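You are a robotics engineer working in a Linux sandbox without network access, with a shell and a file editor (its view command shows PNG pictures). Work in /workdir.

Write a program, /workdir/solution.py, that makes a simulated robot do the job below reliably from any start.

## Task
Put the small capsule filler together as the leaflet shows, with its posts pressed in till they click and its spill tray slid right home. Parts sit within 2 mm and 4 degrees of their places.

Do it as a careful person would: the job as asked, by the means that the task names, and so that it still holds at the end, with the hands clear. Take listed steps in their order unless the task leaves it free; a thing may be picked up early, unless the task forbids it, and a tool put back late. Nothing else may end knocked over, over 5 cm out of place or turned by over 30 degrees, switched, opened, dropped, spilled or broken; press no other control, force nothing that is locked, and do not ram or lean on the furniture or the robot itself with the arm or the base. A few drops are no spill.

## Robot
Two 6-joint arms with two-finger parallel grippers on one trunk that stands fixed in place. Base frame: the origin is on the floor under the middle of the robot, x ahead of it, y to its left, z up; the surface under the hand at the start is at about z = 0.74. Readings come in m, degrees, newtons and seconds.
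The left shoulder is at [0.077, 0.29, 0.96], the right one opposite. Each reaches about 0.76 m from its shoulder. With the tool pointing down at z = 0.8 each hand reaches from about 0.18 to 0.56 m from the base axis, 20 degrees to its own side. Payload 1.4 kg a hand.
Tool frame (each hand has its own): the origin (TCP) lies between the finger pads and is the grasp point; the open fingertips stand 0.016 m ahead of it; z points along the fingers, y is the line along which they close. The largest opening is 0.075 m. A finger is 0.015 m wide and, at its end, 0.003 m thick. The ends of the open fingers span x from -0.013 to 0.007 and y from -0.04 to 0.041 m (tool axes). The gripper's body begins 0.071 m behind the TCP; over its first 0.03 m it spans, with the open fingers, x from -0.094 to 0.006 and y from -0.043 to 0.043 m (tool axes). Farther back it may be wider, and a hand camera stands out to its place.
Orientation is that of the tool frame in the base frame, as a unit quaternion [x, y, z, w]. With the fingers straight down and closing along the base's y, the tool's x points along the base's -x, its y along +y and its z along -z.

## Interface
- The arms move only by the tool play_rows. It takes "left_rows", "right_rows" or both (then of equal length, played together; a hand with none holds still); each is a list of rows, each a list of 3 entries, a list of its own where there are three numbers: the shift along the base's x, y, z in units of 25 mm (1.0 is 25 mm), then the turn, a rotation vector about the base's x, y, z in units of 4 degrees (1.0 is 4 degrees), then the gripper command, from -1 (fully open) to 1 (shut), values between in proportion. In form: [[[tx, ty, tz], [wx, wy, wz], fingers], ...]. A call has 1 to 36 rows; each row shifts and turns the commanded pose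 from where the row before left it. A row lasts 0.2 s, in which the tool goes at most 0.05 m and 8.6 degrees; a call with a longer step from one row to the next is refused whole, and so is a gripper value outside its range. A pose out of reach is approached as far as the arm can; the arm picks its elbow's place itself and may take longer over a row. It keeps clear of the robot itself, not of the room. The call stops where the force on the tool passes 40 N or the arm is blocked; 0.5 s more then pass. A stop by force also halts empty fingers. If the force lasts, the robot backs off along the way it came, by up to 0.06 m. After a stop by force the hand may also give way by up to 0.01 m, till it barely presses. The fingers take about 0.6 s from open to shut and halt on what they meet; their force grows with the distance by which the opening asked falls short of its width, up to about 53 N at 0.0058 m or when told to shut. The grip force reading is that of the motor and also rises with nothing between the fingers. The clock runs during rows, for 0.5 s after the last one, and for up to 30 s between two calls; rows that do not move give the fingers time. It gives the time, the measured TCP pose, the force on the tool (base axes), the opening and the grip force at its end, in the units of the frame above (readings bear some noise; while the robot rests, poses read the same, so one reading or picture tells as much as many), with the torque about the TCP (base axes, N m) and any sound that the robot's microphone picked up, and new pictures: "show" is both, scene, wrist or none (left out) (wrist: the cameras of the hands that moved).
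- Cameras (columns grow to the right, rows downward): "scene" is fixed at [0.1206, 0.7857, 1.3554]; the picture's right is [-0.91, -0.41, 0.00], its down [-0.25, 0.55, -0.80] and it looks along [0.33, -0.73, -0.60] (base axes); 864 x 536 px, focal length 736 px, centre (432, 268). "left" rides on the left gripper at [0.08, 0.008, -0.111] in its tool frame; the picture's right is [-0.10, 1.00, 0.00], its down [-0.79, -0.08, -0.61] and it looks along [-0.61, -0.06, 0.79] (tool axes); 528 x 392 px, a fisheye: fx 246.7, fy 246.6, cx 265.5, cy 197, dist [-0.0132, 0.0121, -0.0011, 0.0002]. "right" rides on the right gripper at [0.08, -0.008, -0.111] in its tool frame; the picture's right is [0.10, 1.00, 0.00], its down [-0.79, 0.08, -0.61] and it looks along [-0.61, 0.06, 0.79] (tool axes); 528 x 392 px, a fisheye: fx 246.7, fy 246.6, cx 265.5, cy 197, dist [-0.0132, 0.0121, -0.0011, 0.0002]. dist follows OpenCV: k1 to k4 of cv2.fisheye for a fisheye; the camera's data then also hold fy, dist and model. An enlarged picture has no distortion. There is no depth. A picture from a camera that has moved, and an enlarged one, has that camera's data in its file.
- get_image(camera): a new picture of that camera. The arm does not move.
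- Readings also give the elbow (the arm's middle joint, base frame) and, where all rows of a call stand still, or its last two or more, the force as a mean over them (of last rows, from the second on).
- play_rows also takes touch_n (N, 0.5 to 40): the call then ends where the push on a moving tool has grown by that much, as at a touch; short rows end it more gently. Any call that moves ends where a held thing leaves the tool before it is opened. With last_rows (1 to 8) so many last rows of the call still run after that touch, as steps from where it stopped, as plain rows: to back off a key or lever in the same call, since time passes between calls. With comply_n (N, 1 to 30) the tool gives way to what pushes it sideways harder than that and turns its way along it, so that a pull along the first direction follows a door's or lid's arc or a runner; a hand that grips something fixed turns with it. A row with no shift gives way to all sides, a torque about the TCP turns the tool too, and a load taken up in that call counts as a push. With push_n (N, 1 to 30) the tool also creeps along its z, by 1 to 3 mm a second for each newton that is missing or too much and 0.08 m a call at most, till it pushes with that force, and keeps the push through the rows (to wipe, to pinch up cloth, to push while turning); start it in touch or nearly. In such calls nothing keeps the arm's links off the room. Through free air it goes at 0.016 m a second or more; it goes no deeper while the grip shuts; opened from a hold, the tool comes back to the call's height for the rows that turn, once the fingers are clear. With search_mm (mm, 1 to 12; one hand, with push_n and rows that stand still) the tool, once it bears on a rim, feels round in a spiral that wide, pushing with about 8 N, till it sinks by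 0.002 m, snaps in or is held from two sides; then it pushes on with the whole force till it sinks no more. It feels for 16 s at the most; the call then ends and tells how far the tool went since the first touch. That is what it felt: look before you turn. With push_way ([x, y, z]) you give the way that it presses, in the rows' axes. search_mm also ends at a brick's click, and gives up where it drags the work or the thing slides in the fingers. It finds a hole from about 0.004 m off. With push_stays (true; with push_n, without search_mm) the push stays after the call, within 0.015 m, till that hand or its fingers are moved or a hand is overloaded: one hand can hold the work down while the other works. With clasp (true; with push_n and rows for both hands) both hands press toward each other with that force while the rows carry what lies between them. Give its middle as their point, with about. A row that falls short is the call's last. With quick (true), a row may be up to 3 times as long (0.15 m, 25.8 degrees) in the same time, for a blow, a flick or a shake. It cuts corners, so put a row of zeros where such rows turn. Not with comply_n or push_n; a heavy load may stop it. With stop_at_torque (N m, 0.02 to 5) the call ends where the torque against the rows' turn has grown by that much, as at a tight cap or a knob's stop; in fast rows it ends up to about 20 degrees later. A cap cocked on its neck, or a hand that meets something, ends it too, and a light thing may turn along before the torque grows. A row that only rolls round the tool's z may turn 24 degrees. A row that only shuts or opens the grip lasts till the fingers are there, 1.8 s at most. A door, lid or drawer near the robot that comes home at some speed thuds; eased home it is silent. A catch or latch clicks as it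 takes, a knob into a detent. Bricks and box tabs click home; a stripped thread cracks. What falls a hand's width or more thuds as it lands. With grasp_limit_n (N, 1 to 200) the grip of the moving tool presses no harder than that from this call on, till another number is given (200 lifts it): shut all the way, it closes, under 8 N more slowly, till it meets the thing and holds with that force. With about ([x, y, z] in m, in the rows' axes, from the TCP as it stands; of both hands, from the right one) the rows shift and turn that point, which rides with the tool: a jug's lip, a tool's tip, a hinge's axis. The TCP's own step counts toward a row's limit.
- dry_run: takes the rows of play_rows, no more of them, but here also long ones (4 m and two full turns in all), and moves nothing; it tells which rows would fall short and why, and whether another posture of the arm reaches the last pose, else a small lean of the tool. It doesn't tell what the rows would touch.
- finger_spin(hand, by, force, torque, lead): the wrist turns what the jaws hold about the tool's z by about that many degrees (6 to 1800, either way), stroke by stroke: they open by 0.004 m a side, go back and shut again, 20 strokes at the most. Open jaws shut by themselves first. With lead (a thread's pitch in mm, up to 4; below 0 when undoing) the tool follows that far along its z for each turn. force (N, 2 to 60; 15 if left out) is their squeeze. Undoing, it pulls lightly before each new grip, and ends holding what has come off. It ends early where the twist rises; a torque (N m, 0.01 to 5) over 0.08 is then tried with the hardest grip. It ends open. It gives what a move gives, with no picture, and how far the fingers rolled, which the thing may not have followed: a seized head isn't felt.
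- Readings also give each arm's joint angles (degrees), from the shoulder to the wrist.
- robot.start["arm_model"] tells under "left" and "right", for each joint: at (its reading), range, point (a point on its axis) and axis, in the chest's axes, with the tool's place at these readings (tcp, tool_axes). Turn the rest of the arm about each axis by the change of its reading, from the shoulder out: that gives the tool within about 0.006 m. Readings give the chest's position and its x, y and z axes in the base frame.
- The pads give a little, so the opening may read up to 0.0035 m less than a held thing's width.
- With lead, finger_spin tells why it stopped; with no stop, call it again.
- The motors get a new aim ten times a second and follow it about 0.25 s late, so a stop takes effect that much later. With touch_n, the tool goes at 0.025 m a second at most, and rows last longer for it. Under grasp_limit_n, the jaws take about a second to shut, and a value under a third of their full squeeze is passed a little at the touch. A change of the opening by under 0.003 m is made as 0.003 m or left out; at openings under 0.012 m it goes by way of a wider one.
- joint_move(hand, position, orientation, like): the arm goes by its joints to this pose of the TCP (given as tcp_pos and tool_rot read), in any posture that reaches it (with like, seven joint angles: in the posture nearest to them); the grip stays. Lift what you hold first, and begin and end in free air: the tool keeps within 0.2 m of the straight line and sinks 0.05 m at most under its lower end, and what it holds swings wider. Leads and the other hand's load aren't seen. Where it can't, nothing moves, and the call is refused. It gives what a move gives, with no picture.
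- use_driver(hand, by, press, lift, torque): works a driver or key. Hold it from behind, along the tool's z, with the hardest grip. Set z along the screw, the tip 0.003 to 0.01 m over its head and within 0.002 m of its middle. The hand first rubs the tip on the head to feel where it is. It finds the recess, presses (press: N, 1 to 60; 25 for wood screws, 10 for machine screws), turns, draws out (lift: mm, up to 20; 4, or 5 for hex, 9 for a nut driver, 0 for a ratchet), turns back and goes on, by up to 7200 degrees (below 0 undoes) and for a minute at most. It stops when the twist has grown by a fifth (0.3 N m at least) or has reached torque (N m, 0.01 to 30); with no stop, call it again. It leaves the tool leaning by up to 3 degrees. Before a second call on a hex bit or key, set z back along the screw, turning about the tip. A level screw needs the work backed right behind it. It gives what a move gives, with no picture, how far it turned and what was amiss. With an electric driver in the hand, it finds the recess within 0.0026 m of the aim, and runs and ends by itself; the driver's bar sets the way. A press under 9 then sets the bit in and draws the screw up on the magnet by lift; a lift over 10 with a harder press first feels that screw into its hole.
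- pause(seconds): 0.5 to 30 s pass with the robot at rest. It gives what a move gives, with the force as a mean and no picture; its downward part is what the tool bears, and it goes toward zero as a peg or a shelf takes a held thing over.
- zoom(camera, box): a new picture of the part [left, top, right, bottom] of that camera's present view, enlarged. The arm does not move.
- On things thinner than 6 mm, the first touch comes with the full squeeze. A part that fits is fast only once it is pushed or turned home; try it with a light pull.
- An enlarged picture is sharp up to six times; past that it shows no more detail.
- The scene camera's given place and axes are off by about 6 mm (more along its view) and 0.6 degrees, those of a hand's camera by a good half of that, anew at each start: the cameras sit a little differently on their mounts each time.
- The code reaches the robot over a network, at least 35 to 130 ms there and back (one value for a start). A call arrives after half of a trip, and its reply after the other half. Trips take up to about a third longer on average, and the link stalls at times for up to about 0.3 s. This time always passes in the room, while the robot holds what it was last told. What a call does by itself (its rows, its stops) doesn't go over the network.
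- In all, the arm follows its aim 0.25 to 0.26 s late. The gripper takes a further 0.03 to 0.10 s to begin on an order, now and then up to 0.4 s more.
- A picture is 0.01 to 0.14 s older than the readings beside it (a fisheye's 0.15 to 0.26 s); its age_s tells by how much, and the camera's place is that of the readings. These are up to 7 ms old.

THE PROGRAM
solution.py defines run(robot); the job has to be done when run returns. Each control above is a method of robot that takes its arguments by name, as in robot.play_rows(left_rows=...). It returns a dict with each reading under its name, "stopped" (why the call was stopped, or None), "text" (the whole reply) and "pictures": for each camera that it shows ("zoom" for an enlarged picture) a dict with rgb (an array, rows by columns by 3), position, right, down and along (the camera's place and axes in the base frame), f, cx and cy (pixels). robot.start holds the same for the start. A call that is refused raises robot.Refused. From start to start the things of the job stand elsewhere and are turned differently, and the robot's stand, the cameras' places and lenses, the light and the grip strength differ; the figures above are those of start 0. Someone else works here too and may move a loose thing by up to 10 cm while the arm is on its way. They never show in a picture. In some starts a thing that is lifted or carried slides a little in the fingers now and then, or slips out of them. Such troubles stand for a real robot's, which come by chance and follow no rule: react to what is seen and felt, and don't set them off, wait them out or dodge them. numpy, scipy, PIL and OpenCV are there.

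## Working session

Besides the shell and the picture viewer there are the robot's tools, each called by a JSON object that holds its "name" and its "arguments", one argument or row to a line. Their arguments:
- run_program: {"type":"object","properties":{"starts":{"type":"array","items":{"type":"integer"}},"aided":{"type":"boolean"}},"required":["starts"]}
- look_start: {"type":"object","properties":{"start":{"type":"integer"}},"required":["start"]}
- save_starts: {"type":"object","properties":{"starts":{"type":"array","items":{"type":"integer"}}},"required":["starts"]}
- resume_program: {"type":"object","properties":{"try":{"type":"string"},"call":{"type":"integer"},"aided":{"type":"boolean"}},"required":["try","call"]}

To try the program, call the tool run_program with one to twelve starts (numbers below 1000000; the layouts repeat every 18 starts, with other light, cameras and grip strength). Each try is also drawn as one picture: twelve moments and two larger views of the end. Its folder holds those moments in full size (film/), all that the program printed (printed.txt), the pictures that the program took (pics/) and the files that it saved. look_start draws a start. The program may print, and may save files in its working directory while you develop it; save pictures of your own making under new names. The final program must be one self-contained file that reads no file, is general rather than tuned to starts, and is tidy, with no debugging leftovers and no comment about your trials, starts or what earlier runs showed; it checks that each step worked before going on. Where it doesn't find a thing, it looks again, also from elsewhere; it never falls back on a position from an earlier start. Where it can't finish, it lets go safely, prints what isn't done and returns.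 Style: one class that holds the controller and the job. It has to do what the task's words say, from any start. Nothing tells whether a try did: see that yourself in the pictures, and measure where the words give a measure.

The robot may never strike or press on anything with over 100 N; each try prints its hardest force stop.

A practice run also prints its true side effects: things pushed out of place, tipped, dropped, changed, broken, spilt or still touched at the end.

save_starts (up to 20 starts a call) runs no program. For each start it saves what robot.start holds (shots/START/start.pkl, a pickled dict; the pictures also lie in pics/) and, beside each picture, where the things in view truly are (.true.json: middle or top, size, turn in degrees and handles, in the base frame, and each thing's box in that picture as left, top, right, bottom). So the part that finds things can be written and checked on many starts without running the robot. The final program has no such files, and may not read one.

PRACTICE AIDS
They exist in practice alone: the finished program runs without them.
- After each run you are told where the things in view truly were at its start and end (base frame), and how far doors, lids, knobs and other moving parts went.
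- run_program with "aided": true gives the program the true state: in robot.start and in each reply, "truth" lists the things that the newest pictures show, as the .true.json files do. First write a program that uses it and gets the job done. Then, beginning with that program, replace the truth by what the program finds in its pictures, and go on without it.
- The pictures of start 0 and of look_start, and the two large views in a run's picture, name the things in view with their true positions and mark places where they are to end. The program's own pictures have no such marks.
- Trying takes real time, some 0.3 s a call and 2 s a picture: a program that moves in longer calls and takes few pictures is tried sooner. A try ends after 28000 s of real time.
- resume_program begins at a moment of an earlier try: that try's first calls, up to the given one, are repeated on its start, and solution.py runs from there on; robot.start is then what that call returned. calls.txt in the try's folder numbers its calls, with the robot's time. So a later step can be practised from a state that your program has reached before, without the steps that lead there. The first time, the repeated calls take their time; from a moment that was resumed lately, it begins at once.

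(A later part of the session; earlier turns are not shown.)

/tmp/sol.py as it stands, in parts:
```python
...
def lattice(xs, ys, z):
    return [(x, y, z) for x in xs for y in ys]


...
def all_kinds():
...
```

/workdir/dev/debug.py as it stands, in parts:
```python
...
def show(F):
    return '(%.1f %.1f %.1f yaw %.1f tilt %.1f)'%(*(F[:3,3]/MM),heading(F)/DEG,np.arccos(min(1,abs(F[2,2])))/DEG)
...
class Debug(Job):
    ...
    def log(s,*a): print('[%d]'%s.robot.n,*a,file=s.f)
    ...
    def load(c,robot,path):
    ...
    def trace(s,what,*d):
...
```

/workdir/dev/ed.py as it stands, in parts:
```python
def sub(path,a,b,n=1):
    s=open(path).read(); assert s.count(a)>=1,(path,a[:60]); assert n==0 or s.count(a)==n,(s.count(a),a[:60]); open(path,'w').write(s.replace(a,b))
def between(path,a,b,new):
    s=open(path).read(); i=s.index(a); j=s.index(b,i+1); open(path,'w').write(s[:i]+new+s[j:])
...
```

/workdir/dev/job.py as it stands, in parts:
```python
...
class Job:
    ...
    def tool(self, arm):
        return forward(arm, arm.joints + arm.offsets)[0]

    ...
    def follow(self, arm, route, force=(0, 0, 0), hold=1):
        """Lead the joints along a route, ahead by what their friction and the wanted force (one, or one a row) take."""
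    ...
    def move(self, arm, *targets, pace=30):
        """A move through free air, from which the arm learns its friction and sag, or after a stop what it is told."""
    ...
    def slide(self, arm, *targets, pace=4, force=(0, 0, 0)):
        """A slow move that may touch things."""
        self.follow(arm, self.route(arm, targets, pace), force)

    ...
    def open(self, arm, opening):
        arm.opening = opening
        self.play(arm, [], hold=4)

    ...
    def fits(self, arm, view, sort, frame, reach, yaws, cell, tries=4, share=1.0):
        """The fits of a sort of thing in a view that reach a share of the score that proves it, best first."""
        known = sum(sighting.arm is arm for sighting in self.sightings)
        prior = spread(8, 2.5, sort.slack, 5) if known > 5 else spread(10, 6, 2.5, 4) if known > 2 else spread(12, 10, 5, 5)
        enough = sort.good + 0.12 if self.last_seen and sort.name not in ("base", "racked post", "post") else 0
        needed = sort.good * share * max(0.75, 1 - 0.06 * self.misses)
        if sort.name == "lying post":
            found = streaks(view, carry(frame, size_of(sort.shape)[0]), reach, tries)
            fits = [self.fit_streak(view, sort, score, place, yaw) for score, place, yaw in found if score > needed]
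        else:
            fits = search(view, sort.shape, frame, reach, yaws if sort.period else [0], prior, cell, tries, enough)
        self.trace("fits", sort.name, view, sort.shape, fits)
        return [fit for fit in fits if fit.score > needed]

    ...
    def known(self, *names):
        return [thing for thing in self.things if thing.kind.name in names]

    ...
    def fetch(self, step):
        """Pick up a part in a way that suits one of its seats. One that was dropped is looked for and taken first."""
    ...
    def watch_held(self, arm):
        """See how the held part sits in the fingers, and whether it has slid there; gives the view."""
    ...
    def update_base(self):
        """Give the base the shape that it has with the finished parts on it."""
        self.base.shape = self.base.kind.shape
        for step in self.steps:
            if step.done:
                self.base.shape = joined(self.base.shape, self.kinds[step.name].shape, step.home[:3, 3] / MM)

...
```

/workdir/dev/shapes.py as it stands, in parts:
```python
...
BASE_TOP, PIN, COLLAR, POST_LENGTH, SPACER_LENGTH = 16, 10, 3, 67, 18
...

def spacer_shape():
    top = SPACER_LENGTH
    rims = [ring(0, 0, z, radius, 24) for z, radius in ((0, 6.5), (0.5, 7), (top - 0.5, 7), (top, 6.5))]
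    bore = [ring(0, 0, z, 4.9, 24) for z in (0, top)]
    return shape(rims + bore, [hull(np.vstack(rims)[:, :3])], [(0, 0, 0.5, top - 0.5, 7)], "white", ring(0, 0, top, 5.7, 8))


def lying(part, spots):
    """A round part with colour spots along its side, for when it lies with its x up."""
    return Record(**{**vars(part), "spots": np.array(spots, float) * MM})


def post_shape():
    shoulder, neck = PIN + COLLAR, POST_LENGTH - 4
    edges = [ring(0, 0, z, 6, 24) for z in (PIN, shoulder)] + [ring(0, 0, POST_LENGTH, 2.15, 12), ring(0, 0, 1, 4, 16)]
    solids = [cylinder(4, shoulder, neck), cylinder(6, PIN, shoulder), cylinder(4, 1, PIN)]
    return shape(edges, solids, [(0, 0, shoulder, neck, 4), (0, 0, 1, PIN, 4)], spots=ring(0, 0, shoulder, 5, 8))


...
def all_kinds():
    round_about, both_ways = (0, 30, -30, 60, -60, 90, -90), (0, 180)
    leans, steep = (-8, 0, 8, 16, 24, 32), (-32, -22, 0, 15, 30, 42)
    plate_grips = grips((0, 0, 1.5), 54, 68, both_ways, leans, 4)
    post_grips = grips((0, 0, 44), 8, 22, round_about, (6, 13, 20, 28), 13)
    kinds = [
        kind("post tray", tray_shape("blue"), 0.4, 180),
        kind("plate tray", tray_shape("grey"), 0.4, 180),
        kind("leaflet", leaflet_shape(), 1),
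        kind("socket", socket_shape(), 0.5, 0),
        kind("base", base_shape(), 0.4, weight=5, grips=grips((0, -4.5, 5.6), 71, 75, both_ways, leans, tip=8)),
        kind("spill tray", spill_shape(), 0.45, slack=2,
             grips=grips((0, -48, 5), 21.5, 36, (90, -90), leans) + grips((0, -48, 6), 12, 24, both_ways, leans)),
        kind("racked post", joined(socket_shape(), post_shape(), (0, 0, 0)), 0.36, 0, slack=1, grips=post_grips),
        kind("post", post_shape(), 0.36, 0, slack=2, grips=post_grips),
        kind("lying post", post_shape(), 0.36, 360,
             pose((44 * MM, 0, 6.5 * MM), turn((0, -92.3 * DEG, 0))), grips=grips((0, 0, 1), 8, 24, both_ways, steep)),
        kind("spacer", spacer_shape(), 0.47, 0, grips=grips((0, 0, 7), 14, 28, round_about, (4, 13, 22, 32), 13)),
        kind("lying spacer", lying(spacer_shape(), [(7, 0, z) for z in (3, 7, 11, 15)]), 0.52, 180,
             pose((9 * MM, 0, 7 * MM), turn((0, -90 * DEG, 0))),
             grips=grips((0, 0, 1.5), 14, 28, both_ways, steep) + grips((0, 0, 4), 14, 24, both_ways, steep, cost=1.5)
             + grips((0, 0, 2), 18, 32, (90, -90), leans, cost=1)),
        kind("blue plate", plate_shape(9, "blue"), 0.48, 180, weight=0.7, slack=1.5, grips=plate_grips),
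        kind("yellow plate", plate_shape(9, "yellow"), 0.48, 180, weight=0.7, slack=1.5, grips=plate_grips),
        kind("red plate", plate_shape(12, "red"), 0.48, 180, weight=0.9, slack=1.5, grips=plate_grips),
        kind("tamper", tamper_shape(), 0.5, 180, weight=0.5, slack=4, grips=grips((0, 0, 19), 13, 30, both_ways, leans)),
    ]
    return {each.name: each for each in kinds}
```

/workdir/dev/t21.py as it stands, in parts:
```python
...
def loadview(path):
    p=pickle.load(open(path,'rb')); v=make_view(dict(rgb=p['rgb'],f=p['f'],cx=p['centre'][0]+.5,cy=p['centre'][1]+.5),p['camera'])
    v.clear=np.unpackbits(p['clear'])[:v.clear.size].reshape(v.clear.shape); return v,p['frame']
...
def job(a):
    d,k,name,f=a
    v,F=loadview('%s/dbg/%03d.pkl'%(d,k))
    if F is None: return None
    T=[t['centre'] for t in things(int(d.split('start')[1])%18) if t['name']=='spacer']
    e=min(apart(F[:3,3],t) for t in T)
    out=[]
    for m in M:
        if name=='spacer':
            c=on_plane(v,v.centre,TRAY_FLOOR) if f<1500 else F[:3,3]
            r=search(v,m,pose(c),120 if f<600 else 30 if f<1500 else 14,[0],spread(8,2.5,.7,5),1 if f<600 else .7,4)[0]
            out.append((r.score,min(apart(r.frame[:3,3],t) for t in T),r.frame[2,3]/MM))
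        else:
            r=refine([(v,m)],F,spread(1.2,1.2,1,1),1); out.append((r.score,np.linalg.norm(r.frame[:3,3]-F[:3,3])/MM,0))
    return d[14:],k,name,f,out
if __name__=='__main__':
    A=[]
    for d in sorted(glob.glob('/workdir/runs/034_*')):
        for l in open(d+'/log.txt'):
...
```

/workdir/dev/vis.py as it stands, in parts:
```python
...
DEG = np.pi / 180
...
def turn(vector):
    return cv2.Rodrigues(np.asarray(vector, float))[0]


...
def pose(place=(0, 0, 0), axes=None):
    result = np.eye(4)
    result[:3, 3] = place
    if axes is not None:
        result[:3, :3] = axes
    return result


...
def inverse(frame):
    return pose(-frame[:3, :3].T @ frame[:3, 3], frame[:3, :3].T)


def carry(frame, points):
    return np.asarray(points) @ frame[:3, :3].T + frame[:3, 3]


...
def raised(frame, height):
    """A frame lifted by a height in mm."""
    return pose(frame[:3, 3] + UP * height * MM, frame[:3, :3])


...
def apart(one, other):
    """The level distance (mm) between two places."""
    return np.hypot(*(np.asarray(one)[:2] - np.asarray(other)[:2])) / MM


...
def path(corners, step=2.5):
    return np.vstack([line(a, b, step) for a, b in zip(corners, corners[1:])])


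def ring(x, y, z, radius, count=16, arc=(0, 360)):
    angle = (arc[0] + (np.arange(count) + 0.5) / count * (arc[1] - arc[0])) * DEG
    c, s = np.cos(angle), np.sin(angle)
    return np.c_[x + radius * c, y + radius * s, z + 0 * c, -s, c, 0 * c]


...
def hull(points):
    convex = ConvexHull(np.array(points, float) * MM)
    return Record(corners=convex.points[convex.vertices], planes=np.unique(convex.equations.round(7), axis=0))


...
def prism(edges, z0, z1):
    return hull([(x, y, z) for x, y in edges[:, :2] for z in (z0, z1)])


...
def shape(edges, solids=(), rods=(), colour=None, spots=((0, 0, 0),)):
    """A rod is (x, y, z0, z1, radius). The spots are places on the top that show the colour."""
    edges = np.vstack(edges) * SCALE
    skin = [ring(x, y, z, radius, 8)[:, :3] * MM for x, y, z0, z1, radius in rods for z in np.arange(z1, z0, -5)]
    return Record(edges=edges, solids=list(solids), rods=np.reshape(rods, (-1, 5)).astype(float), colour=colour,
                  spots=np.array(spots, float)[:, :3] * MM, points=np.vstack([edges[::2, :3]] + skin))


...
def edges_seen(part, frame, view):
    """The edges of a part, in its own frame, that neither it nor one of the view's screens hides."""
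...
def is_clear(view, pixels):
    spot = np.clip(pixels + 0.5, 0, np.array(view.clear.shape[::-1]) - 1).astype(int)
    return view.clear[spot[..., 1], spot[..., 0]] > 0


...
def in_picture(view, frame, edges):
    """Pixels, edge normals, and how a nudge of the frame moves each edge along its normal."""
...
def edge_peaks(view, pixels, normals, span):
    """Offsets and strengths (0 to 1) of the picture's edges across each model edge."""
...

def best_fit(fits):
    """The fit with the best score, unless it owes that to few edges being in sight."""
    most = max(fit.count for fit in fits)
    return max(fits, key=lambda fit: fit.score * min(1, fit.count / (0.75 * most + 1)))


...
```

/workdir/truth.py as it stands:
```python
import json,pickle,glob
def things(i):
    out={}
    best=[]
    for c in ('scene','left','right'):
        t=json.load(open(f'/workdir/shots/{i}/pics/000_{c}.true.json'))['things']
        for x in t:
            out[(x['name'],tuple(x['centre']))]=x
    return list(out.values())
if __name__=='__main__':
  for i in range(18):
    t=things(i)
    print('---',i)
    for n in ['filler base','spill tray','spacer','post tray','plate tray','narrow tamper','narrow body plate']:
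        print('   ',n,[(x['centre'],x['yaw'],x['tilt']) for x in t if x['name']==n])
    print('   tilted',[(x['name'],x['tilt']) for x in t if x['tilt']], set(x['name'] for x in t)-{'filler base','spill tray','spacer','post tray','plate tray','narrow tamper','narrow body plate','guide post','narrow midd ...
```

```bash
cd /workdir/dev; python3 - <<'E'
import pickle,numpy as np
np.set_printoptions(precision=2,suppress=True,linewidth=200)
R=pickle.load(open('/tmp/t21.pkl','rb'))
P=lambda x:np.percentile(x,[0,5,25,50,75,95,100]) if len(x) else np.zeros(7)
for lab,sel in(('close',lambda r:r[2]=='spacer' and 600<r[3]<1500),('hover',lambda r:r[2]=='spacer' and r[3]>1500),('held',lambda r:r[2]=='held spacer'),('set',lambda r:r[2]=='set spacer')):
    for i in range(5):
        x=np.array([r[4][i] for r in R if sel(r)]); t=x[:,1]<9
        print(lab,i,'true',t.sum(),P(x[t,0]),'false',P(x[~t,0])[-3:], P(x[t,2 if lab in('far','close','hover') else 1])[[1,3,5]])
for r in R:
    if r[2]=='spacer' and r[3]>600 and (r[4][2][0]>0.36 and (r[4][2][0]<0.62 or r[4][2][1]>9)): print(r[:4],np.array(r[4])[[0,2]].ravel())
E
```

```text
close 0 true 0 [0. 0. 0. 0. 0. 0. 0.] false [0. 0. 0.] [0. 0. 0.]
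close 1 true 0 [0. 0. 0. 0. 0. 0. 0.] false [0. 0. 0.] [0. 0. 0.]
close 2 true 0 [0. 0. 0. 0. 0. 0. 0.] false [0. 0. 0.] [0. 0. 0.]
close 3 true 0 [0. 0. 0. 0. 0. 0. 0.] false [0. 0. 0.] [0. 0. 0.]
close 4 true 0 [0. 0. 0. 0. 0. 0. 0.] false [0. 0. 0.] [0. 0. 0.]
hover 0 true 66 [0.54 0.63 0.68 0.72 0.74 0.78 0.79] false [0. 0. 0.] [737.29 743.23 745.05]
hover 1 true 66 [0.6  0.74 0.83 0.86 0.88 0.89 0.9 ] false [0. 0. 0.] [737.28 743.05 744.86]
hover 2 true 66 [0.61 0.72 0.8  0.83 0.84 0.85 0.86] false [0. 0. 0.] [737.44 743.34 745.19]
hover 3 true 66 [0.56 0.73 0.81 0.83 0.84 0.87 0.87] false [0. 0. 0.] [737.09 742.78 744.53]
hover 4 true 66 [0.59 0.71 0.79 0.8  0.82 0.84 0.85] false [0. 0. 0.] [737.26 743.06 744.97]
held 0 true 141 [0.44 0.62 0.69 0.71 0.74 0.79 0.8 ] false [0. 0. 0.] [0.   0.03 0.25]
held 1 true 141 [0.4  0.54 0.63 0.67 0.71 0.76 0.79] false [0. 0. 0.] [0.03 0.09 0.27]
held 2 true 141 [0.41 0.53 0.6  0.63 0.67 0.7  0.74] false [0. 0. 0.] [0.04 0.1  0.36]
held 3 true 141 [0.39 0.52 0.62 0.66 0.71 0.74 0.79] false [0. 0. 0.] [0.08 0.23 0.36]
held 4 true 141 [0.39 0.56 0.64 0.68 0.71 0.76 0.79] false [0. 0. 0.] [0.03 0.09 0.26]
set 0 true 32 [0.45 0.49 0.55 0.57 0.6  0.63 0.66] false [0. 0. 0.] [0.06 0.34 0.78]
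set 1 true 32 [0.44 0.47 0.54 0.57 0.61 0.66 0.69] false [0. 0. 0.] [0.04 0.23 0.55]
set 2 true 32 [0.44 0.46 0.53 0.58 0.61 0.66 0.69] false [0. 0. 0.] [0.04 0.21 0.58]
set 3 true 32 [0.42 0.47 0.53 0.56 0.6  0.65 0.67] false [0. 0. 0.] [0.04 0.18 0.5 ]
set 4 true 32 [0.44 0.46 0.53 0.56 0.59 0.64 0.67] false [0. 0. 0.] [0.04 0.21 0.61]
('034_start15', 107, 'spacer', 1969) [  0.54   1.7  736.93   0.61   1.92 737.2 ]
```

```bash
cd /workdir; grep -E "#[0-9]+ (held )?lying spacer 0\.[5-9]" runs/032_*/log.txt runs/029_*/log.txt runs/03[013]_*/log.txt | cut -c6-130 | head -70; ls runs/032_start*/dbg/*.pkl | wc -l; ls runs/029_start10/dbg/*.pkl | wc -l; ls runs | tail -30 | tr '\n' ' '
```

```text
032_start13/log.txt:[51] #23 lying spacer 0.54 0.43 0.33 0.30 0.30 (372.5 456.0 750.7 yaw 118.3 tilt 89.9) 109 f435 x-44..577
032_start13/log.txt:[55] #29 lying spacer 0.55 0.53 0.48 0.44 0.40 (549.5 235.7 750.4 yaw 79.6 tilt 89.9) 111 f430 x-49..585 
032_start13/log.txt:[362] #153 lying spacer 0.55 0.55 0.43 0.39 0.35 (587.9 219.7 747.9 yaw -13.7 tilt 89.9) 112 f498 x-14..5
032_start13/log.txt:[364] #155 lying spacer 0.76 0.76 0.76 0.48 (587.4 216.4 743.9 yaw -32.2 tilt 89.7) 114 f867 x1..525 y56.
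032_start13/log.txt:[366] #156 lying spacer 0.76 0.76 0.76 (603.3 209.7 743.2 yaw -32.0 tilt 89.6) 107 f1526 x5..528 y36..495
032_start13/log.txt:[368] #157 lying spacer 0.72 0.72 0.72 (602.9 209.8 743.1 yaw -32.1 tilt 89.6) 107 f1969 x32..504 y53..48
032_start13/log.txt:[373] #158 held lying spacer 0.64 (605.9 207.3 770.2 yaw 163.4 tilt 89.1) 45 f1696 x0..527 y60..476
032_start13/log.txt:[375] #159 held lying spacer 0.73 (444.5 81.9 835.1 yaw 75.7 tilt 0.3) 44 f1628 x11..523 y6..529
032_start13/log.txt:[378] #161 held lying spacer 0.73 (438.7 83.2 815.6 yaw 75.8 tilt 1.5) 45 f1649 x6..526 y0..528
032_start13/log.txt:[386] #163 held lying spacer 0.73 (440.7 82.9 804.4 yaw 75.9 tilt 1.4) 44 f1628 x10..523 y6..529
029_start10/log.txt:[51] #23 lying spacer 0.57 0.54 0.46 0.44 0.40 (335.3 463.8 748.5 yaw 115.6 tilt 89.9) 109 f460 x-19..550
029_start10/log.txt:[342] #158 lying spacer 0.59 0.50 0.49 0.47 0.46 (588.2 303.8 751.2 yaw 87.4 tilt 89.9) 109 f479 x17..510
029_start10/log.txt:[416] #230 lying spacer 0.55 0.47 0.47 0.42 0.41 (592.9 307.2 751.2 yaw 88.2 tilt 90.0) 102 f485 x17..511
029_start10/log.txt:[460] #270 lying spacer 0.53 0.47 0.41 0.41 0.39 (593.2 307.4 750.8 yaw 88.1 tilt 89.9) 108 f488 x14..513
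029_start10/log.txt:[520] #325 lying spacer 0.53 0.45 0.45 0.39 0.32 (606.5 -15.0 750.8 yaw 82.1 tilt 89.8) 57 f509 x2..525 y
029_start10/log.txt:[524] #329 lying spacer 0.62 0.49 0.48 0.45 0.44 (595.8 307.8 751.0 yaw 86.8 tilt 90.0) 85 f488 x15..513 
029_start10/log.txt:[560] #361 lying spacer 0.50 0.50 0.49 0.45 (396.0 108.5 751.0 yaw 50.0 tilt 89.5) 109 f1251 x22..508 y8.
029_start10/log.txt:[582] #382 lying spacer 0.53 0.52 0.46 0.40 0.33 (604.4 -18.1 750.7 yaw 80.1 tilt 89.8) 57 f505 x2..525 y
029_start10/log.txt:[604] #398 lying spacer 0.53 0.52 0.51 0.44 0.32 (604.6 -19.4 750.3 yaw 81.1 tilt 89.8) 58 f510 x-1..530 
029_start10/log.txt:[622] #410 lying spacer 0.57 0.56 0.51 0.46 0.41 (592.4 303.9 751.6 yaw 87.9 tilt 89.9) 100 f491 x11..514
029_start10/log.txt:[660] #438 lying spacer 0.51 0.45 0.39 0.32 0.32 (604.1 -19.4 750.8 yaw 80.9 tilt 89.7) 60 f511 x-1..530 
029_start10/log.txt:[682] #454 lying spacer 0.55 0.54 0.53 0.45 0.45 (604.3 -18.8 750.6 yaw 82.2 tilt 89.8) 57 f511 x0..531 y
029_start10/log.txt:[700] #466 lying spacer 0.58 0.49 0.47 0.45 0.40 (586.6 303.7 750.9 yaw 87.9 tilt 89.9) 109 f486 x17..511
029_start10/log.txt:[723] #484 lying spacer 0.50 0.48 0.48 0.44 0.30 (636.9 -36.1 751.2 yaw -81.9 tilt 89.2) 110 f513 x-3..53
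029_start10/log.txt:[738] #494 lying spacer 0.50 0.49 0.44 0.43 0.33 (603.7 -19.5 750.6 yaw 82.3 tilt 89.8) 60 f512 x-3..534 
029_start10/log.txt:[760] #510 lying spacer 0.53 0.51 0.46 0.45 0.39 (604.4 -19.3 750.7 yaw 81.0 tilt 89.7) 59 f505 x2..525 y
029_start10/log.txt:[778] #522 lying spacer 0.60 0.59 0.48 0.47 0.40 (593.2 303.9 751.1 yaw 87.8 tilt 89.9) 95 f489 x15..514 
029_start10/log.txt:[801] #540 lying spacer 0.50 0.50 0.35 0.32 0.26 (659.6 5.1 750.6 yaw -89.6 tilt 89.8) 110 f510 x-6..537 
029_start10/log.txt:[816] #550 lying spacer 0.55 0.54 0.53 0.44 0.39 (604.9 -19.5 750.5 yaw 81.8 tilt 89.8) 57 f509 x-2..531 
029_start10/log.txt:[838] #566 lying spacer 0.54 0.52 0.47 0.45 0.39 (604.4 -19.4 750.4 yaw 83.1 tilt 89.8) 58 f512 x-3..530 
029_start10/log.txt:[856] #578 lying spacer 0.58 0.58 0.47 0.45 0.37 (593.2 303.7 751.1 yaw 88.3 tilt 89.9) 98 f489 x14..512 
029_start10/log.txt:[894] #606 lying spacer 0.50 0.49 0.43 0.40 0.33 (604.1 -19.1 751.0 yaw 81.4 tilt 89.7) 63 f512 x-1..532 
029_start10/log.txt:[916] #622 lying spacer 0.52 0.52 0.45 0.38 0.32 (604.0 -18.9 750.7 yaw 80.8 tilt 89.7) 60 f509 x0..529 y
029_start10/log.txt:[934] #634 lying spacer 0.57 0.52 0.48 0.47 0.42 (585.9 303.8 751.4 yaw 88.1 tilt 89.8) 109 f492 x12..515
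029_start10/log.txt:[957] #652 lying spacer 0.50 0.49 0.39 0.31 0.30 (659.3 5.6 750.4 yaw -83.3 tilt 89.9) 110 f510 x-4..536 
029_start10/log.txt:[994] #678 lying spacer 0.51 0.50 0.44 0.39 0.33 (603.4 -19.3 750.8 yaw 82.2 tilt 89.7) 62 f511 x-3..531 
029_start10/log.txt:[1012] #690 lying spacer 0.54 0.50 0.50 0.46 0.43 (593.0 303.9 751.3 yaw 87.4 tilt 89.9) 104 f492 x12..51
029_start10/log.txt:[1050] #718 lying spacer 0.50 0.50 0.44 0.43 0.32 (604.0 -19.2 750.8 yaw 81.2 tilt 89.8) 63 f510 x0..531 
029_start10/log.txt:[1057] #724 lying spacer 0.55 0.50 0.50 0.31 0.29 (596.8 -98.3 752.2 yaw -89.6 tilt 89.9) 109 f510 x-4..5
029_start10/log.txt:[1078] #742 lying spacer 0.51 0.51 0.50 0.45 0.44 (603.6 -19.0 751.0 yaw 80.4 tilt 89.8) 61 f510 x0..530 
029_start10/log.txt:[1100] #758 lying spacer 0.54 0.46 0.44 0.40 0.31 (593.6 307.7 750.9 yaw -93.2 tilt 90.0) 106 f496 x10..5
029_start10/log.txt:[1130] #782 lying spacer 0.51 0.48 0.45 0.40 0.32 (605.2 -19.9 750.5 yaw 81.8 tilt 89.8) 59 f511 x-3..530
029_start10/log.txt:[1152] #798 lying spacer 0.50 0.49 0.44 0.39 0.32 (603.7 -19.1 750.6 yaw 81.7 tilt 89.7) 62 f512 x-2..532
029_start10/log.txt:[1193] #828 lying spacer 0.54 0.48 0.48 0.39 0.30 (596.7 -98.1 752.4 yaw -90.2 tilt 89.9) 109 f513 x-4..5
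029_start10/log.txt:[1224] #854 lying spacer 0.56 0.49 0.43 0.42 0.42 (714.9 67.2 750.4 yaw -91.8 tilt 89.9) 110 f530 x1..525
029_start10/log.txt:[1236] #862 lying spacer 0.53 0.52 0.44 0.39 0.35 (604.3 -18.7 751.0 yaw 82.4 tilt 89.8) 60 f512 x0..531 
029_start10/log.txt:[1254] #874 lying spacer 0.59 0.49 0.47 0.46 0.44 (586.5 303.9 750.9 yaw 87.8 tilt 89.9) 109 f489 x12..51
029_start11/log.txt:[51] #23 lying spacer 0.59 0.43 0.43 0.43 0.42 (335.0 374.2 750.6 yaw 103.0 tilt 89.8) 110 f469 x-18..551
029_start11/log.txt:[55] #29 lying spacer 0.54 0.53 0.42 0.40 0.34 (503.6 182.7 749.9 yaw 173.2 tilt 89.9) 110 f467 x-17..549
029_start11/log.txt:[57] #32 lying spacer 0.52 0.51 0.44 0.41 0.40 (224.0 266.0 750.9 yaw -177.3 tilt 89.5) 78 f470 x-23..551
029_start11/log.txt:[319] #140 lying spacer 0.64 0.39 0.21 0.18 (504.6 186.1 745.9 yaw -8.5 tilt 89.6) 112 f1073 x4..525 y8..
029_start11/log.txt:[321] #141 lying spacer 0.69 0.69 0.69 (523.5 182.7 744.9 yaw -7.2 tilt 89.7) 107 f1671 x2..530 y38..498
029_start11/log.txt:[323] #142 lying spacer 0.68 0.68 0.68 (522.9 182.6 744.6 yaw -7.7 tilt 89.7) 107 f1969 x45..489 y68..470
029_start11/log.txt:[329] #143 held lying spacer 0.68 (522.6 180.4 767.6 yaw 1.5 tilt 89.4) 49 f1819 x5..531 y58..475
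029_start11/log.txt:[331] #144 held lying spacer 0.67 (388.3 9.7 833.5 yaw 75.8 tilt 0.9) 49 f1765 x11..520 y6..528
029_start11/log.txt:[334] #146 held lying spacer 0.66 (387.3 10.0 816.0 yaw 75.5 tilt 1.0) 49 f1765 x10..521 y5..528
029_start11/log.txt:[341] #148 held lying spacer 0.68 (388.7 10.0 803.4 yaw 75.6 tilt 1.3) 49 f1765 x10..521 y5..528
029_start16/log.txt:[55] #29 lying spacer 0.52 0.23 0.23 0.21 0.19 (577.3 171.0 750.8 yaw 50.6 tilt 90.0) 111 f463 x-27..560 
029_start16/log.txt:[322] #142 lying spacer 0.71 0.71 0.71 0.32 (579.0 174.6 746.0 yaw 24.1 tilt 89.7) 110 f1026 x5..526 y26.
029_start16/log.txt:[324] #143 lying spacer 0.66 0.66 0.66 (579.1 171.2 745.9 yaw 24.1 tilt 89.7) 107 f1612 x3..530 y41..490
029_start16/log.txt:[326] #144 lying spacer 0.65 0.65 0.65 (578.2 171.0 745.3 yaw 22.4 tilt 89.5) 107 f1969 x38..501 y58..477
029_start16/log.txt:[331] #145 held lying spacer 0.71 (578.3 172.6 767.4 yaw 14.2 tilt 89.4) 45 f1744 x3..529 y60..476
029_start16/log.txt:[333] #146 held lying spacer 0.69 (418.5 44.0 833.4 yaw 73.6 tilt 1.1) 45 f1720 x7..525 y0..530
029_start16/log.txt:[336] #148 held lying spacer 0.69 (418.6 42.6 817.9 yaw 73.4 tilt 1.6) 44 f1720 x8..526 y3..530
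029_start16/log.txt:[342] #150 held lying spacer 0.66 (417.9 43.0 806.4 yaw 73.5 tilt 1.6) 45 f1720 x8..526 y3..530
029_start17/log.txt:[51] #23 lying spacer 0.57 0.56 0.43 0.42 0.39 (456.5 434.9 749.6 yaw 103.0 tilt 89.8) 110 f466 x-18..548
029_start17/log.txt:[53] #26 lying spacer 0.52 0.52 0.51 0.25 0.23 (526.2 487.2 750.3 yaw -94.1 tilt 89.9) 110 f466 x-25..558
029_start17/log.txt:[55] #29 lying spacer 0.59 0.58 0.58 0.32 0.31 (532.0 171.9 748.0 yaw 175.8 tilt 89.9) 112 f466 x-25..559
029_start17/log.txt:[313] #134 lying spacer 0.78 0.78 0.37 0.18 (534.4 179.5 748.3 yaw -27.7 tilt 89.8) 109 f1059 x2..530 y13
029_start17/log.txt:[315] #135 lying spacer 0.71 0.71 0.71 (547.2 172.3 746.0 yaw -28.2 tilt 89.9) 107 f1581 x5..532 y63..479
1220
888
025_start9 026_start9 027_start1 027_start2 028_start1 029_start10 029_start11 029_start16 029_start17 029_start3 029_start9 030_start10 030_start4 031_start0 031_start12 031_start5 031_start6 031_start7 031_start8 032_start12 032_start13 033_start12 034_start0 034_start10 034_start14 034_start15 034_start5 034_start6 034_start7 034_start8 
```

```bash
cd /workdir/dev; cat > t22.py <<'E'
from t21 import *
K=all_kinds()
def even(v,part,F):
    e=edges_seen(part,F,v); p,n,J=in_picture(v,F,e); k=is_clear(v,p)
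    if k.sum()<10: return 0,0
    sigma=max(.7,.15*MM*np.median(np.linalg.norm(J[k,:3],axis=1)))
    pl,st=edge_peaks(v,p[k],n[k],int(3*sigma+2)); f=(st*np.exp(-.5*(pl/sigma)**2)).max(1)
    w=(n[k]@ring(0,0,0,1,8,(0,180))[:,:2].T)**4
    return f.mean(),(f@w/w.sum(0)).min()
def job(a):
    d,k,name,sc,f=a
    v,F=loadview('%s/dbg/%03d.pkl'%(d,k))
    if F is None: return None
    T=[t['centre'] for t in things(int(d.split('start')[1])%18) if t['name']=='spacer' and 30<t.get('tilt',0)<150]
    c=carry(F,(0,0,.009)); e=min([apart(c,t) for t in T]+[999])
    return d[14:],k,name,f,sc,e,*even(v,K[name].shape,F)
if __name__=='__main__':
    A=[]
    for d in sorted(glob.glob('/workdir/runs/034_*')+glob.glob('/workdir/runs/029_*')+glob.glob('/workdir/runs/032_*')):
        for l in open(d+'/log.txt'):
            m=re.match(r'\[\d+\] #(\d+) (lying spacer) (\S+) .* f(\d+) ',l)
            if m and float(m[3])>.42: A.append((d,int(m[1]),m[2],float(m[3]),int(m[4])))
    R=[r for r in Pool(2).map(job,A) if r]
    for r in R:
        if r[5]<14: print(r[:4],np.array(r[4:]))
    x=np.array([r[4:] for r in R if r[5]>14]); print(len(x)); print(np.percentile(x,[5,25,50,75,90,97,100],axis=0))
    for r in R:
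        if r[5]>14 and r[7]>.33: print('F',r[:4],np.array(r[4:]))
E
OMP_NUM_THREADS=1 OPENBLAS_NUM_THREADS=1 python3 t22.py
```

```text
('029_start11', 29, 'lying spacer', 467) [0.54 3.72 0.54 0.43]
('029_start11', 140, 'lying spacer', 1073) [0.64 5.17 0.64 0.58]
('029_start11', 141, 'lying spacer', 1671) [0.69 4.55 0.69 0.64]
('029_start11', 142, 'lying spacer', 1969) [0.68 4.65 0.68 0.62]
('029_start16', 29, 'lying spacer', 463) [0.52 5.16 0.52 0.48]
('029_start16', 142, 'lying spacer', 1026) [0.71 1.57 0.72 0.7 ]
('029_start16', 143, 'lying spacer', 1612) [0.66 4.11 0.66 0.57]
('029_start16', 144, 'lying spacer', 1969) [0.65 4.66 0.65 0.6 ]
('029_start17', 26, 'lying spacer', 466) [0.52 9.63 0.52 0.48]
('029_start17', 29, 'lying spacer', 466) [0.59 7.44 0.58 0.55]
('029_start17', 134, 'lying spacer', 1059) [0.78 3.44 0.78 0.75]
('029_start17', 135, 'lying spacer', 1581) [0.71 1.41 0.7  0.67]
('029_start17', 136, 'lying spacer', 1969) [0.7  1.76 0.7  0.66]
('029_start17', 147, 'lying spacer', 1067) [0.59 6.33 0.59 0.54]
('029_start17', 148, 'lying spacer', 1714) [0.71 5.57 0.71 0.68]
('029_start17', 149, 'lying spacer', 1969) [0.67 4.81 0.67 0.64]
('029_start9', 26, 'lying spacer', 463) [0.54 2.57 0.54 0.51]
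('029_start9', 148, 'lying spacer', 1018) [ 0.72 13.05  0.71  0.69]
('029_start9', 149, 'lying spacer', 1657) [ 0.73 12.7   0.73  0.69]
('029_start9', 150, 'lying spacer', 1969) [ 0.74 12.66  0.73  0.71]
183
[[  0.44 999.     0.4    0.03]
 [  0.46 999.     0.44   0.17]
 [  0.48 999.     0.46   0.28]
 [  0.54 999.     0.52   0.39]
 [  0.59 999.     0.56   0.43]
 [  0.63 999.     0.62   0.48]
 [  0.76 999.     0.77   0.74]]
F ('029_start10', 158, 'lying spacer', 479) [  0.59 999.     0.55   0.44]
F ('029_start10', 172, 'lying spacer', 491) [  0.49 999.     0.56   0.53]
F ('029_start10', 190, 'lying spacer', 490) [  0.46 999.     0.52   0.46]
F ('029_start10', 325, 'lying spacer', 509) [  0.53 999.     0.41   0.38]
F ('029_start10', 329, 'lying spacer', 488) [  0.62 999.     0.57   0.36]
F ('029_start10', 382, 'lying spacer', 505) [  0.53 999.     0.42   0.4 ]
F ('029_start10', 386, 'lying spacer', 524) [  0.44 999.     0.45   0.41]
F ('029_start10', 388, 'lying spacer', 507) [  0.48 999.     0.48   0.43]
F ('029_start10', 398, 'lying spacer', 510) [  0.53 999.     0.41   0.38]
F ('029_start10', 426, 'lying spacer', 530) [  0.46 999.     0.45   0.41]
F ('029_start10', 428, 'lying spacer', 513) [  0.49 999.     0.48   0.43]
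F ('029_start10', 430, 'lying spacer', 520) [  0.48 999.     0.48   0.37]
F ('029_start10', 438, 'lying spacer', 511) [  0.51 999.     0.41   0.39]
F ('029_start10', 442, 'lying spacer', 524) [  0.46 999.     0.46   0.41]
F ('029_start10', 444, 'lying spacer', 513) [  0.49 999.     0.49   0.42]
F ('029_start10', 446, 'lying spacer', 523) [  0.48 999.     0.47   0.37]
F ('029_start10', 454, 'lying spacer', 511) [  0.55 999.     0.41   0.38]
F ('029_start10', 466, 'lying spacer', 486) [  0.58 999.     0.55   0.45]
F ('029_start10', 482, 'lying spacer', 532) [  0.46 999.     0.46   0.42]
F ('029_start10', 484, 'lying spacer', 513) [  0.5  999.     0.5    0.37]
F ('029_start10', 494, 'lying spacer', 512) [  0.5  999.     0.38   0.36]
F ('029_start10', 498, 'lying spacer', 521) [  0.45 999.     0.45   0.41]
F ('029_start10', 500, 'lying spacer', 510) [  0.48 999.     0.47   0.41]
F ('029_start10', 502, 'lying spacer', 527) [  0.48 999.     0.48   0.39]
F ('029_start10', 510, 'lying spacer', 505) [  0.53 999.     0.42   0.4 ]
F ('029_start10', 538, 'lying spacer', 528) [  0.46 999.     0.47   0.43]
F ('029_start10', 540, 'lying spacer', 510) [  0.5  999.     0.5    0.43]
F ('029_start10', 550, 'lying spacer', 509) [  0.55 999.     0.41   0.38]
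F ('029_start10', 554, 'lying spacer', 522) [  0.47 999.     0.47   0.43]
F ('029_start10', 556, 'lying spacer', 510) [  0.47 999.     0.47   0.43]
F ('029_start10', 558, 'lying spacer', 530) [  0.47 999.     0.47   0.37]
F ('029_start10', 566, 'lying spacer', 512) [  0.54 999.     0.4    0.37]
F ('029_start10', 594, 'lying spacer', 530) [  0.47 999.     0.47   0.43]
F ('029_start10', 596, 'lying spacer', 510) [  0.47 999.     0.46   0.4 ]
F ('029_start10', 606, 'lying spacer', 512) [  0.5  999.     0.4    0.35]
F ('029_start10', 610, 'lying spacer', 520) [  0.46 999.     0.46   0.42]
F ('029_start10', 612, 'lying spacer', 513) [  0.48 999.     0.47   0.41]
F ('029_start10', 622, 'lying spacer', 509) [  0.52 999.     0.42   0.4 ]
F ('029_start10', 634, 'lying spacer', 492) [  0.57 999.     0.55   0.44]
F ('029_start10', 650, 'lying spacer', 531) [  0.46 999.     0.46   0.42]
F ('029_start10', 652, 'lying spacer', 510) [  0.5  999.     0.49   0.44]
F ('029_start10', 654, 'lying spacer', 527) [  0.49 999.     0.49   0.38]
F ('029_start10', 662, 'lying spacer', 511) [  0.48 999.     0.38   0.33]
F ('029_start10', 666, 'lying spacer', 518) [  0.46 999.     0.46   0.41]
F ('029_start10', 668, 'lying spacer', 510) [  0.48 999.     0.48   0.43]
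F ('029_start10', 678, 'lying spacer', 511) [  0.51 999.     0.41   0.38]
F ('029_start10', 706, 'lying spacer', 532) [  0.47 999.     0.47   0.42]
F ('029_start10', 708, 'lying spacer', 510) [  0.47 999.     0.46   0.4 ]
F ('029_start10', 718, 'lying spacer', 510) [  0.5  999.     0.4    0.38]
F ('029_start10', 722, 'lying spacer', 520) [  0.47 999.     0.47   0.43]
F ('029_start10', 724, 'lying spacer', 510) [  0.55 999.     0.47   0.44]
F ('029_start10', 742, 'lying spacer', 510) [  0.51 999.     0.42   0.39]
F ('029_start10', 786, 'lying spacer', 520) [  0.46 999.     0.46   0.4 ]
F ('029_start10', 788, 'lying spacer', 510) [  0.47 999.     0.47   0.39]
F ('029_start10', 798, 'lying spacer', 512) [  0.5  999.     0.4    0.37]
F ('029_start10', 810, 'lying spacer', 492) [  0.48 999.     0.47   0.36]
F ('029_start10', 826, 'lying spacer', 533) [  0.44 999.     0.44   0.41]
F ('029_start10', 828, 'lying spacer', 513) [  0.54 999.     0.52   0.43]
F ('029_start10', 846, 'lying spacer', 512) [  0.46 999.     0.38   0.33]
F ('029_start10', 850, 'lying spacer', 518) [  0.48 999.     0.48   0.43]
F ('029_start10', 852, 'lying spacer', 510) [  0.47 999.     0.47   0.41]
F ('029_start10', 854, 'lying spacer', 530) [  0.56 999.     0.56   0.43]
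F ('029_start10', 862, 'lying spacer', 512) [  0.53 999.     0.4    0.36]
F ('029_start10', 874, 'lying spacer', 489) [  0.59 999.     0.56   0.44]
F ('032_start13', 153, 'lying spacer', 498) [  0.55 999.     0.54   0.5 ]
F ('032_start13', 155, 'lying spacer', 867) [  0.76 999.     0.77   0.73]
F ('032_start13', 156, 'lying spacer', 1526) [  0.76 999.     0.76   0.74]
F ('032_start13', 157, 'lying spacer', 1969) [  0.72 999.     0.72   0.68]
F ('034_start7', 379, 'lying spacer', 483) [  0.59 999.     0.59   0.51]
F ('034_start8', 23, 'lying spacer', 430) [  0.54 999.     0.54   0.34]
```

```bash
cd /workdir/dev; python3 - <<'E'
from ed import *
between(S,'def spacer_shape','def post_shape','''def spacer_shape():
    rims = [ring(0, 0, z, radius, 24) for radius in (7, 4.4) for z in (0.5, SPACER_LENGTH - 0.5)]
    return shape(rims, [prism(rims[0], 0.5, SPACER_LENGTH - 0.5)], [(0, 0, 0.5, SPACER_LENGTH - 0.5, 7)], "white", ring(0, 0, SPACER_LENGTH, 5.7, 8))


def lying_spacer_shape():
    """From the side a spacer shows its bevels, and its colour along the line where its x is up."""
    top = SPACER_LENGTH
    rims = [ring(0, 0, z, radius, 24) for z, radius in ((0, 6.5), (0.5, 7), (top - 0.5, 7), (top, 6.5))]
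    bore = [ring(0, 0, z, 4.9, 24) for z in (0, top)]
    return shape(rims + bore, [hull(np.vstack(rims)[:, :3])], [(0, 0, 0.5, top - 0.5, 7)], "white", [(7, 0, z) for z in (3, 7, 11, 15)])


''')
sub(S,'lying(spacer_shape(), [(7, 0, z) for z in (3, 7, 11, 15)])','lying_spacer_shape()')
sub(V,'def best_fit(fits):','''def weakest_side(view, part, frame):
    """The share of a part's edges that a view shows in the direction where it shows the fewest."""
    pixels, normals, _ = in_picture(view, frame, edges_seen(part, frame, view))
    keep = is_clear(view, pixels)
    if keep.sum() < 10:
        return 0.0
    places, strength = edge_peaks(view, pixels[keep], normals[keep], 4)
    weights = (normals[keep] @ ring(0, 0, 0, 1, 8, (0, 180))[:, :2].T) ** 4
    return ((strength * np.exp(-places ** 2 / 1.5)).max(1) @ weights / weights.sum(0)).min()


def best_fit(fits):''')
sub(J,'''        self.trace("fits", sort.name, view, sort.shape, fits)
        return [fit for fit in fits if fit.score > needed]''','''        self.trace("fits", sort.name, view, sort.shape, fits)
        return [fit for fit in fits if fit.score > needed and (sort.part != "spacer" or weakest_side(view, sort.shape, fit.frame) > 0.7 * needed)]''')
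E
cat ed.py; grep -n "def lying\|def post_shape\|def spacer_shape" shapes.py
cat > /workdir/solution.py <<'E'
import sys; sys.path.insert(0,'/workdir/dev')
from debug import *
@guard
def run(robot):
    s=Debug.load(robot,'034_start10/step12'); s.keep=1
    step=s.steps[12]; arm=step.arm; s.update_base()
    def tr(tag):
        T={t['name']:t for c in('scene','right') for t in s.robot.get_image(camera=c).get('truth') or []}
        s.log(tag,[(n,T[n]['centre'],T[n]['yaw'],T[n]['tilt']) for n in('plate tray','narrow tamper') if n in T],s.reply['right_wrist_force'])
    take=s.take
    def t2(*a):
        tr('before'); r=take(*a); tr('taken'); return r
    s.take=t2
    s.fetch(step); tr('lifted')
    for amp in (1,2,4):
      for j in (5,4,3):
        a=np.zeros(6); a[j]=amp*DEG
        s.follow(arm,[arm.joints+a*k for k in (1,1,-1,-1,1,1,-1,-1,0,0)]); tr('wiggle %d %d'%(amp,j))
    for h in (15,15,15):
        s.move(arm,raised(s.tool(arm),h),pace=5); tr('up')
E
```

```text
def sub(path,a,b,n=1):
    s=open(path).read(); assert s.count(a)>=1,(path,a[:60]); assert n==0 or s.count(a)==n,(s.count(a),a[:60]); open(path,'w').write(s.replace(a,b))
def between(path,a,b,new):
    s=open(path).read(); i=s.index(a); j=s.index(b,i+1); open(path,'w').write(s[:i]+new+s[j:])
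V,S,A,J,D=('/workdir/dev/%s.py'%n for n in('vis','shapes','arms','job','debug'))
61:def spacer_shape():
66:def lying_spacer_shape():
74:def post_shape():
```

{"name": "resume_program", "arguments": {
  "try": "034_start10",
  "call": 436,
  "aided": true
}}

```text
start 10: the program ran to its end; ended at 878 s after 54 calls; force stops 0; side effects: filler tray b is still touched; filler tamper is still touched; picture: runs/035_start10/film.png
truly, at the start (base frame, m): filler base middle [0.42, 0.036, 0.751], turned -38.0 degrees; spill tray middle [0.358, 0.338, 0.753], turned 13.0 degrees; spacer middle [0.341, 0.254, 0.753], turned 42.0 degrees; spacer middle [0.329, 0.173, 0.749], turned -118.0 degrees; spacer middle [0.296, 0.462, 0.753], turned 25.0 degrees; spacer middle [0.335, 0.456, 0.753], turned 34.0 degrees; narrow body plate middle [0.342, -0.201, 0.748], turned -70.0 degrees; narrow middle plate middle [0.419, -0.173, 0.748], turned -70.0 degrees; narrow capping plate middle [0.265, -0.229, 0.75], turned -70.0 degrees; narrow tamper middle [0.377, -0.341, 0.761], turned 65.0 degrees; guide post middle [0.456, 0.432, 0.777], turned -86.0 degrees; guide post middle [0.46, 0.376, 0.777], turned -86.0 degrees; guide post middle [0.463, 0.321, 0.777], turned -86.0 degrees; guide post middle [0.467, 0.265, 0.777], turned -86.0 degrees; plate tray middle [0.355, -0.235, 0.744], turned -70.0 degrees; post tray middle [0.377, 0.343, 0.747], turned -86.0 degrees
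truly, at the end (base frame, m): filler base middle [0.349, 0.027, 0.751], turned -131.0 degrees; spill tray middle [0.34, 0.036, 0.765], turned -131.0 degrees; spacer middle [0.378, 0.084, 0.768], turned 25.0 degrees; spacer middle [0.296, -0.009, 0.768], turned -132.0 degrees; spacer middle [0.402, 0.063, 0.768], turned -139.0 degrees; spacer middle [0.32, -0.03, 0.768], turned -18.0 degrees; narrow body plate middle [0.35, 0.027, 0.782], turned -132.0 degrees; narrow middle plate middle [0.349, 0.027, 0.791], turned -132.0 degrees; narrow capping plate middle [0.349, 0.027, 0.801], turned -131.0 degrees; narrow tamper middle [0.305, -0.399, 0.82], turned 67.0 degrees; guide post middle [0.402, 0.063, 0.78], turned -147.0 degrees; guide post middle [0.32, -0.03, 0.78], turned -141.0 degrees; guide post middle [0.378, 0.084, 0.78], turned -131.0 degrees; guide post middle [0.296, -0.009, 0.78], turned -122.0 degrees; plate tray middle [0.322, -0.281, 0.78], turned -68.0 degrees; post tray middle [0.377, 0.343, 0.747], turned -86.0 degrees
```

```bash
cd /workdir; cut -c1-230 runs/035_start10/log.txt
```

```text
[436] grip tamper 0.27 0 8
[438] #1 tamper 0.22 0.21 0.20 (368.5 -349.9 752.3 yaw 62.9 tilt 11.2) 142 f702 x84..446 y3..528
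[440] #2 tamper 0.70 0.70 0.70 0.70 0.49 (330.9 -364.1 742.4 yaw 65.3 tilt 2.8) 217 f475 x1..527 y-51..528
[440] grip tamper 0.25 180 8
[442] #3 tamper 0.79 0.79 0.79 (331.4 -363.6 741.0 yaw 65.3 tilt 1.3) 174 f690 x85..444 y3..528
[444] #4 tamper 0.80 0.80 0.80 (331.2 -363.5 741.2 yaw 65.2 tilt 1.0) 157 f763 x96..433 y3..529
[446] before [('plate tray', [0.355, -0.235, 0.744], -70.0, 0), ('narrow tamper', [0.333, -0.357, 0.761], 65.0, 0)] [0.3, 0.2, 1.9]
[447] trim 0 [-2.24  0.54]
[448] trim 1 [-0.7  -0.25]
[448] at grip [-0.22 -0.2   0.78 -0.08 -0.21  0.08]
[449] gap 12.3 13
[451] taken [('plate tray', [0.354, -0.239, 0.744], -69.0, 0), ('narrow tamper', [0.333, -0.361, 0.761], 66.0, 0)] [-0.6, 0.4, -0.4]
[454] lifted [('plate tray', [0.346, -0.243, 0.756], -69.0, 4), ('narrow tamper', [0.325, -0.365, 0.781], 66.0, 4)] [-0.2, 0.9, -6.1]
[457] wiggle 1 5 [('plate tray', [0.344, -0.246, 0.756], -70.0, 4), ('narrow tamper', [0.323, -0.368, 0.78], 65.0, 3)] [0.7, -1.1, -1.7]
[460] wiggle 1 4 [('plate tray', [0.342, -0.249, 0.756], -70.0, 4), ('narrow tamper', [0.321, -0.371, 0.78], 65.0, 3)] [-0.8, 1.4, -2.8]
[463] wiggle 1 3 [('plate tray', [0.34, -0.252, 0.755], -69.0, 4), ('narrow tamper', [0.32, -0.374, 0.779], 66.0, 4)] [0.7, 2.3, -4.0]
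[466] wiggle 2 5 [('plate tray', [0.338, -0.255, 0.755], -69.0, 4), ('narrow tamper', [0.317, -0.377, 0.779], 66.0, 3)] [0.1, -5.3, 1.9]
[469] wiggle 2 4 [('plate tray', [0.336, -0.258, 0.755], -69.0, 3), ('narrow tamper', [0.316, -0.38, 0.779], 66.0, 3)] [0.0, 0.8, -4.5]
[472] wiggle 2 3 [('plate tray', [0.336, -0.26, 0.755], -69.0, 3), ('narrow tamper', [0.316, -0.381, 0.779], 66.0, 3)] [-0.3, -2.1, 1.6]
[475] wiggle 4 5 [('plate tray', [0.332, -0.262, 0.755], -69.0, 3), ('narrow tamper', [0.313, -0.384, 0.778], 66.0, 3)] [-1.3, 0.7, -4.3]
[478] wiggle 4 4 [('plate tray', [0.332, -0.263, 0.755], -69.0, 3), ('narrow tamper', [0.313, -0.385, 0.778], 66.0, 3)] [-0.9, 1.9, -2.4]
[481] wiggle 4 3 [('plate tray', [0.333, -0.266, 0.755], -69.0, 3), ('narrow tamper', [0.313, -0.388, 0.778], 66.0, 3)] [-0.9, 0.8, -3.6]
[484] up [('plate tray', [0.328, -0.27, 0.762], -69.0, 6), ('narrow tamper', [0.31, -0.391, 0.791], 66.0, 5)] [0.7, 0.4, -6.2]
[487] up [('plate tray', [0.324, -0.275, 0.772], -68.0, 8), ('narrow tamper', [0.308, -0.395, 0.806], 67.0, 8)] [-3.4, 0.2, -5.0]
[490] up [('plate tray', [0.322, -0.281, 0.78], -68.0, 11), ('narrow tamper', [0.305, -0.399, 0.82], 67.0, 10)] [-0.6, 0.6, -6.6]
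```

```bash
cd /workdir; cat > /workdir/solution.py <<'E'
import sys; sys.path.insert(0,'/workdir/dev')
from debug import *
@guard
def run(robot):
    s=Debug.load(robot,'034_start10/step12'); s.keep=1
    step=s.steps[12]; arm=step.arm; s.update_base()
    def tr(tag):
        T={t['name']:t for c in('scene','right') for t in s.robot.get_image(camera=c).get('truth') or []}
        s.log(tag,[(n,T[n]['centre'],T[n]['yaw'],T[n]['tilt']) for n in('plate tray','narrow tamper') if n in T],s.reply['right_wrist_force'],s.reply['right_wrist_torque'],show(s.tool(arm)@arm.held.grip))
    take=s.take
    def t2(*a):
        r=take(*a); tr('taken')
        tool=s.tool(arm); F=tool@arm.held.grip; tray=s.known('plate tray')[0]
        pins=carry(F,np.array(lattice((-42,42),(-12,12),0))*MM); loc=carry(inverse(tray.frame),pins)/MM
        over=np.abs(loc[:,:2])-(133.5,138.5); i,k=np.unravel_index(over.argmax(),over.shape)
        out=tray.frame[:3,k]*np.sign(loc[i,k]); pivot=pose(pins[(pins@out).argmin()]); s.log(over,out)
        for ang in (4,8,12,16,20):
            s.slide(arm,pivot@pose((0,0,0),turn(np.cross(out,UP)*ang*DEG))@inverse(pivot)@tool,force=-6*UP); tr('pry %d'%ang)
        return r
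    s.take=t2
    s.fetch(step); tr('lifted')
    s.watch_held(arm)
E
```

```text
(no output)
```

{"name": "resume_program", "arguments": {
  "try": "034_start10",
  "call": 436,
  "aided": true
}}

```text
start 10: the program ran to its end; ended at 854 s after 33 calls; force stops 0; side effects: filler tamper is still touched; picture: runs/036_start10/film.png
truly, at the start (base frame, m): filler base middle [0.42, 0.036, 0.751], turned -38.0 degrees; spill tray middle [0.358, 0.338, 0.753], turned 13.0 degrees; spacer middle [0.341, 0.254, 0.753], turned 42.0 degrees; spacer middle [0.329, 0.173, 0.749], turned -118.0 degrees; spacer middle [0.296, 0.462, 0.753], turned 25.0 degrees; spacer middle [0.335, 0.456, 0.753], turned 34.0 degrees; narrow body plate middle [0.342, -0.201, 0.748], turned -70.0 degrees; narrow middle plate middle [0.419, -0.173, 0.748], turned -70.0 degrees; narrow capping plate middle [0.265, -0.229, 0.75], turned -70.0 degrees; narrow tamper middle [0.377, -0.341, 0.761], turned 65.0 degrees; guide post middle [0.456, 0.432, 0.777], turned -86.0 degrees; guide post middle [0.46, 0.376, 0.777], turned -86.0 degrees; guide post middle [0.463, 0.321, 0.777], turned -86.0 degrees; guide post middle [0.467, 0.265, 0.777], turned -86.0 degrees; plate tray middle [0.355, -0.235, 0.744], turned -70.0 degrees; post tray middle [0.377, 0.343, 0.747], turned -86.0 degrees
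truly, at the end (base frame, m): filler base middle [0.349, 0.027, 0.751], turned -131.0 degrees; spill tray middle [0.34, 0.036, 0.765], turned -131.0 degrees; spacer middle [0.378, 0.084, 0.768], turned 25.0 degrees; spacer middle [0.296, -0.009, 0.768], turned -132.0 degrees; narrow body plate middle [0.35, 0.027, 0.782], turned -132.0 degrees; narrow middle plate middle [0.349, 0.027, 0.791], turned -132.0 degrees; narrow capping plate middle [0.349, 0.027, 0.801], turned -131.0 degrees; narrow tamper middle [0.321, -0.348, 0.792], turned 66.0 degrees; guide post middle [0.402, 0.063, 0.78], turned -147.0 degrees; guide post middle [0.32, -0.03, 0.78], turned -141.0 degrees; guide post middle [0.378, 0.084, 0.78], turned -131.0 degrees; guide post middle [0.296, -0.009, 0.78], turned -122.0 degrees; plate tray middle [0.347, -0.227, 0.744], turned -71.0 degrees; post tray middle [0.377, 0.343, 0.747], turned -86.0 degrees
```

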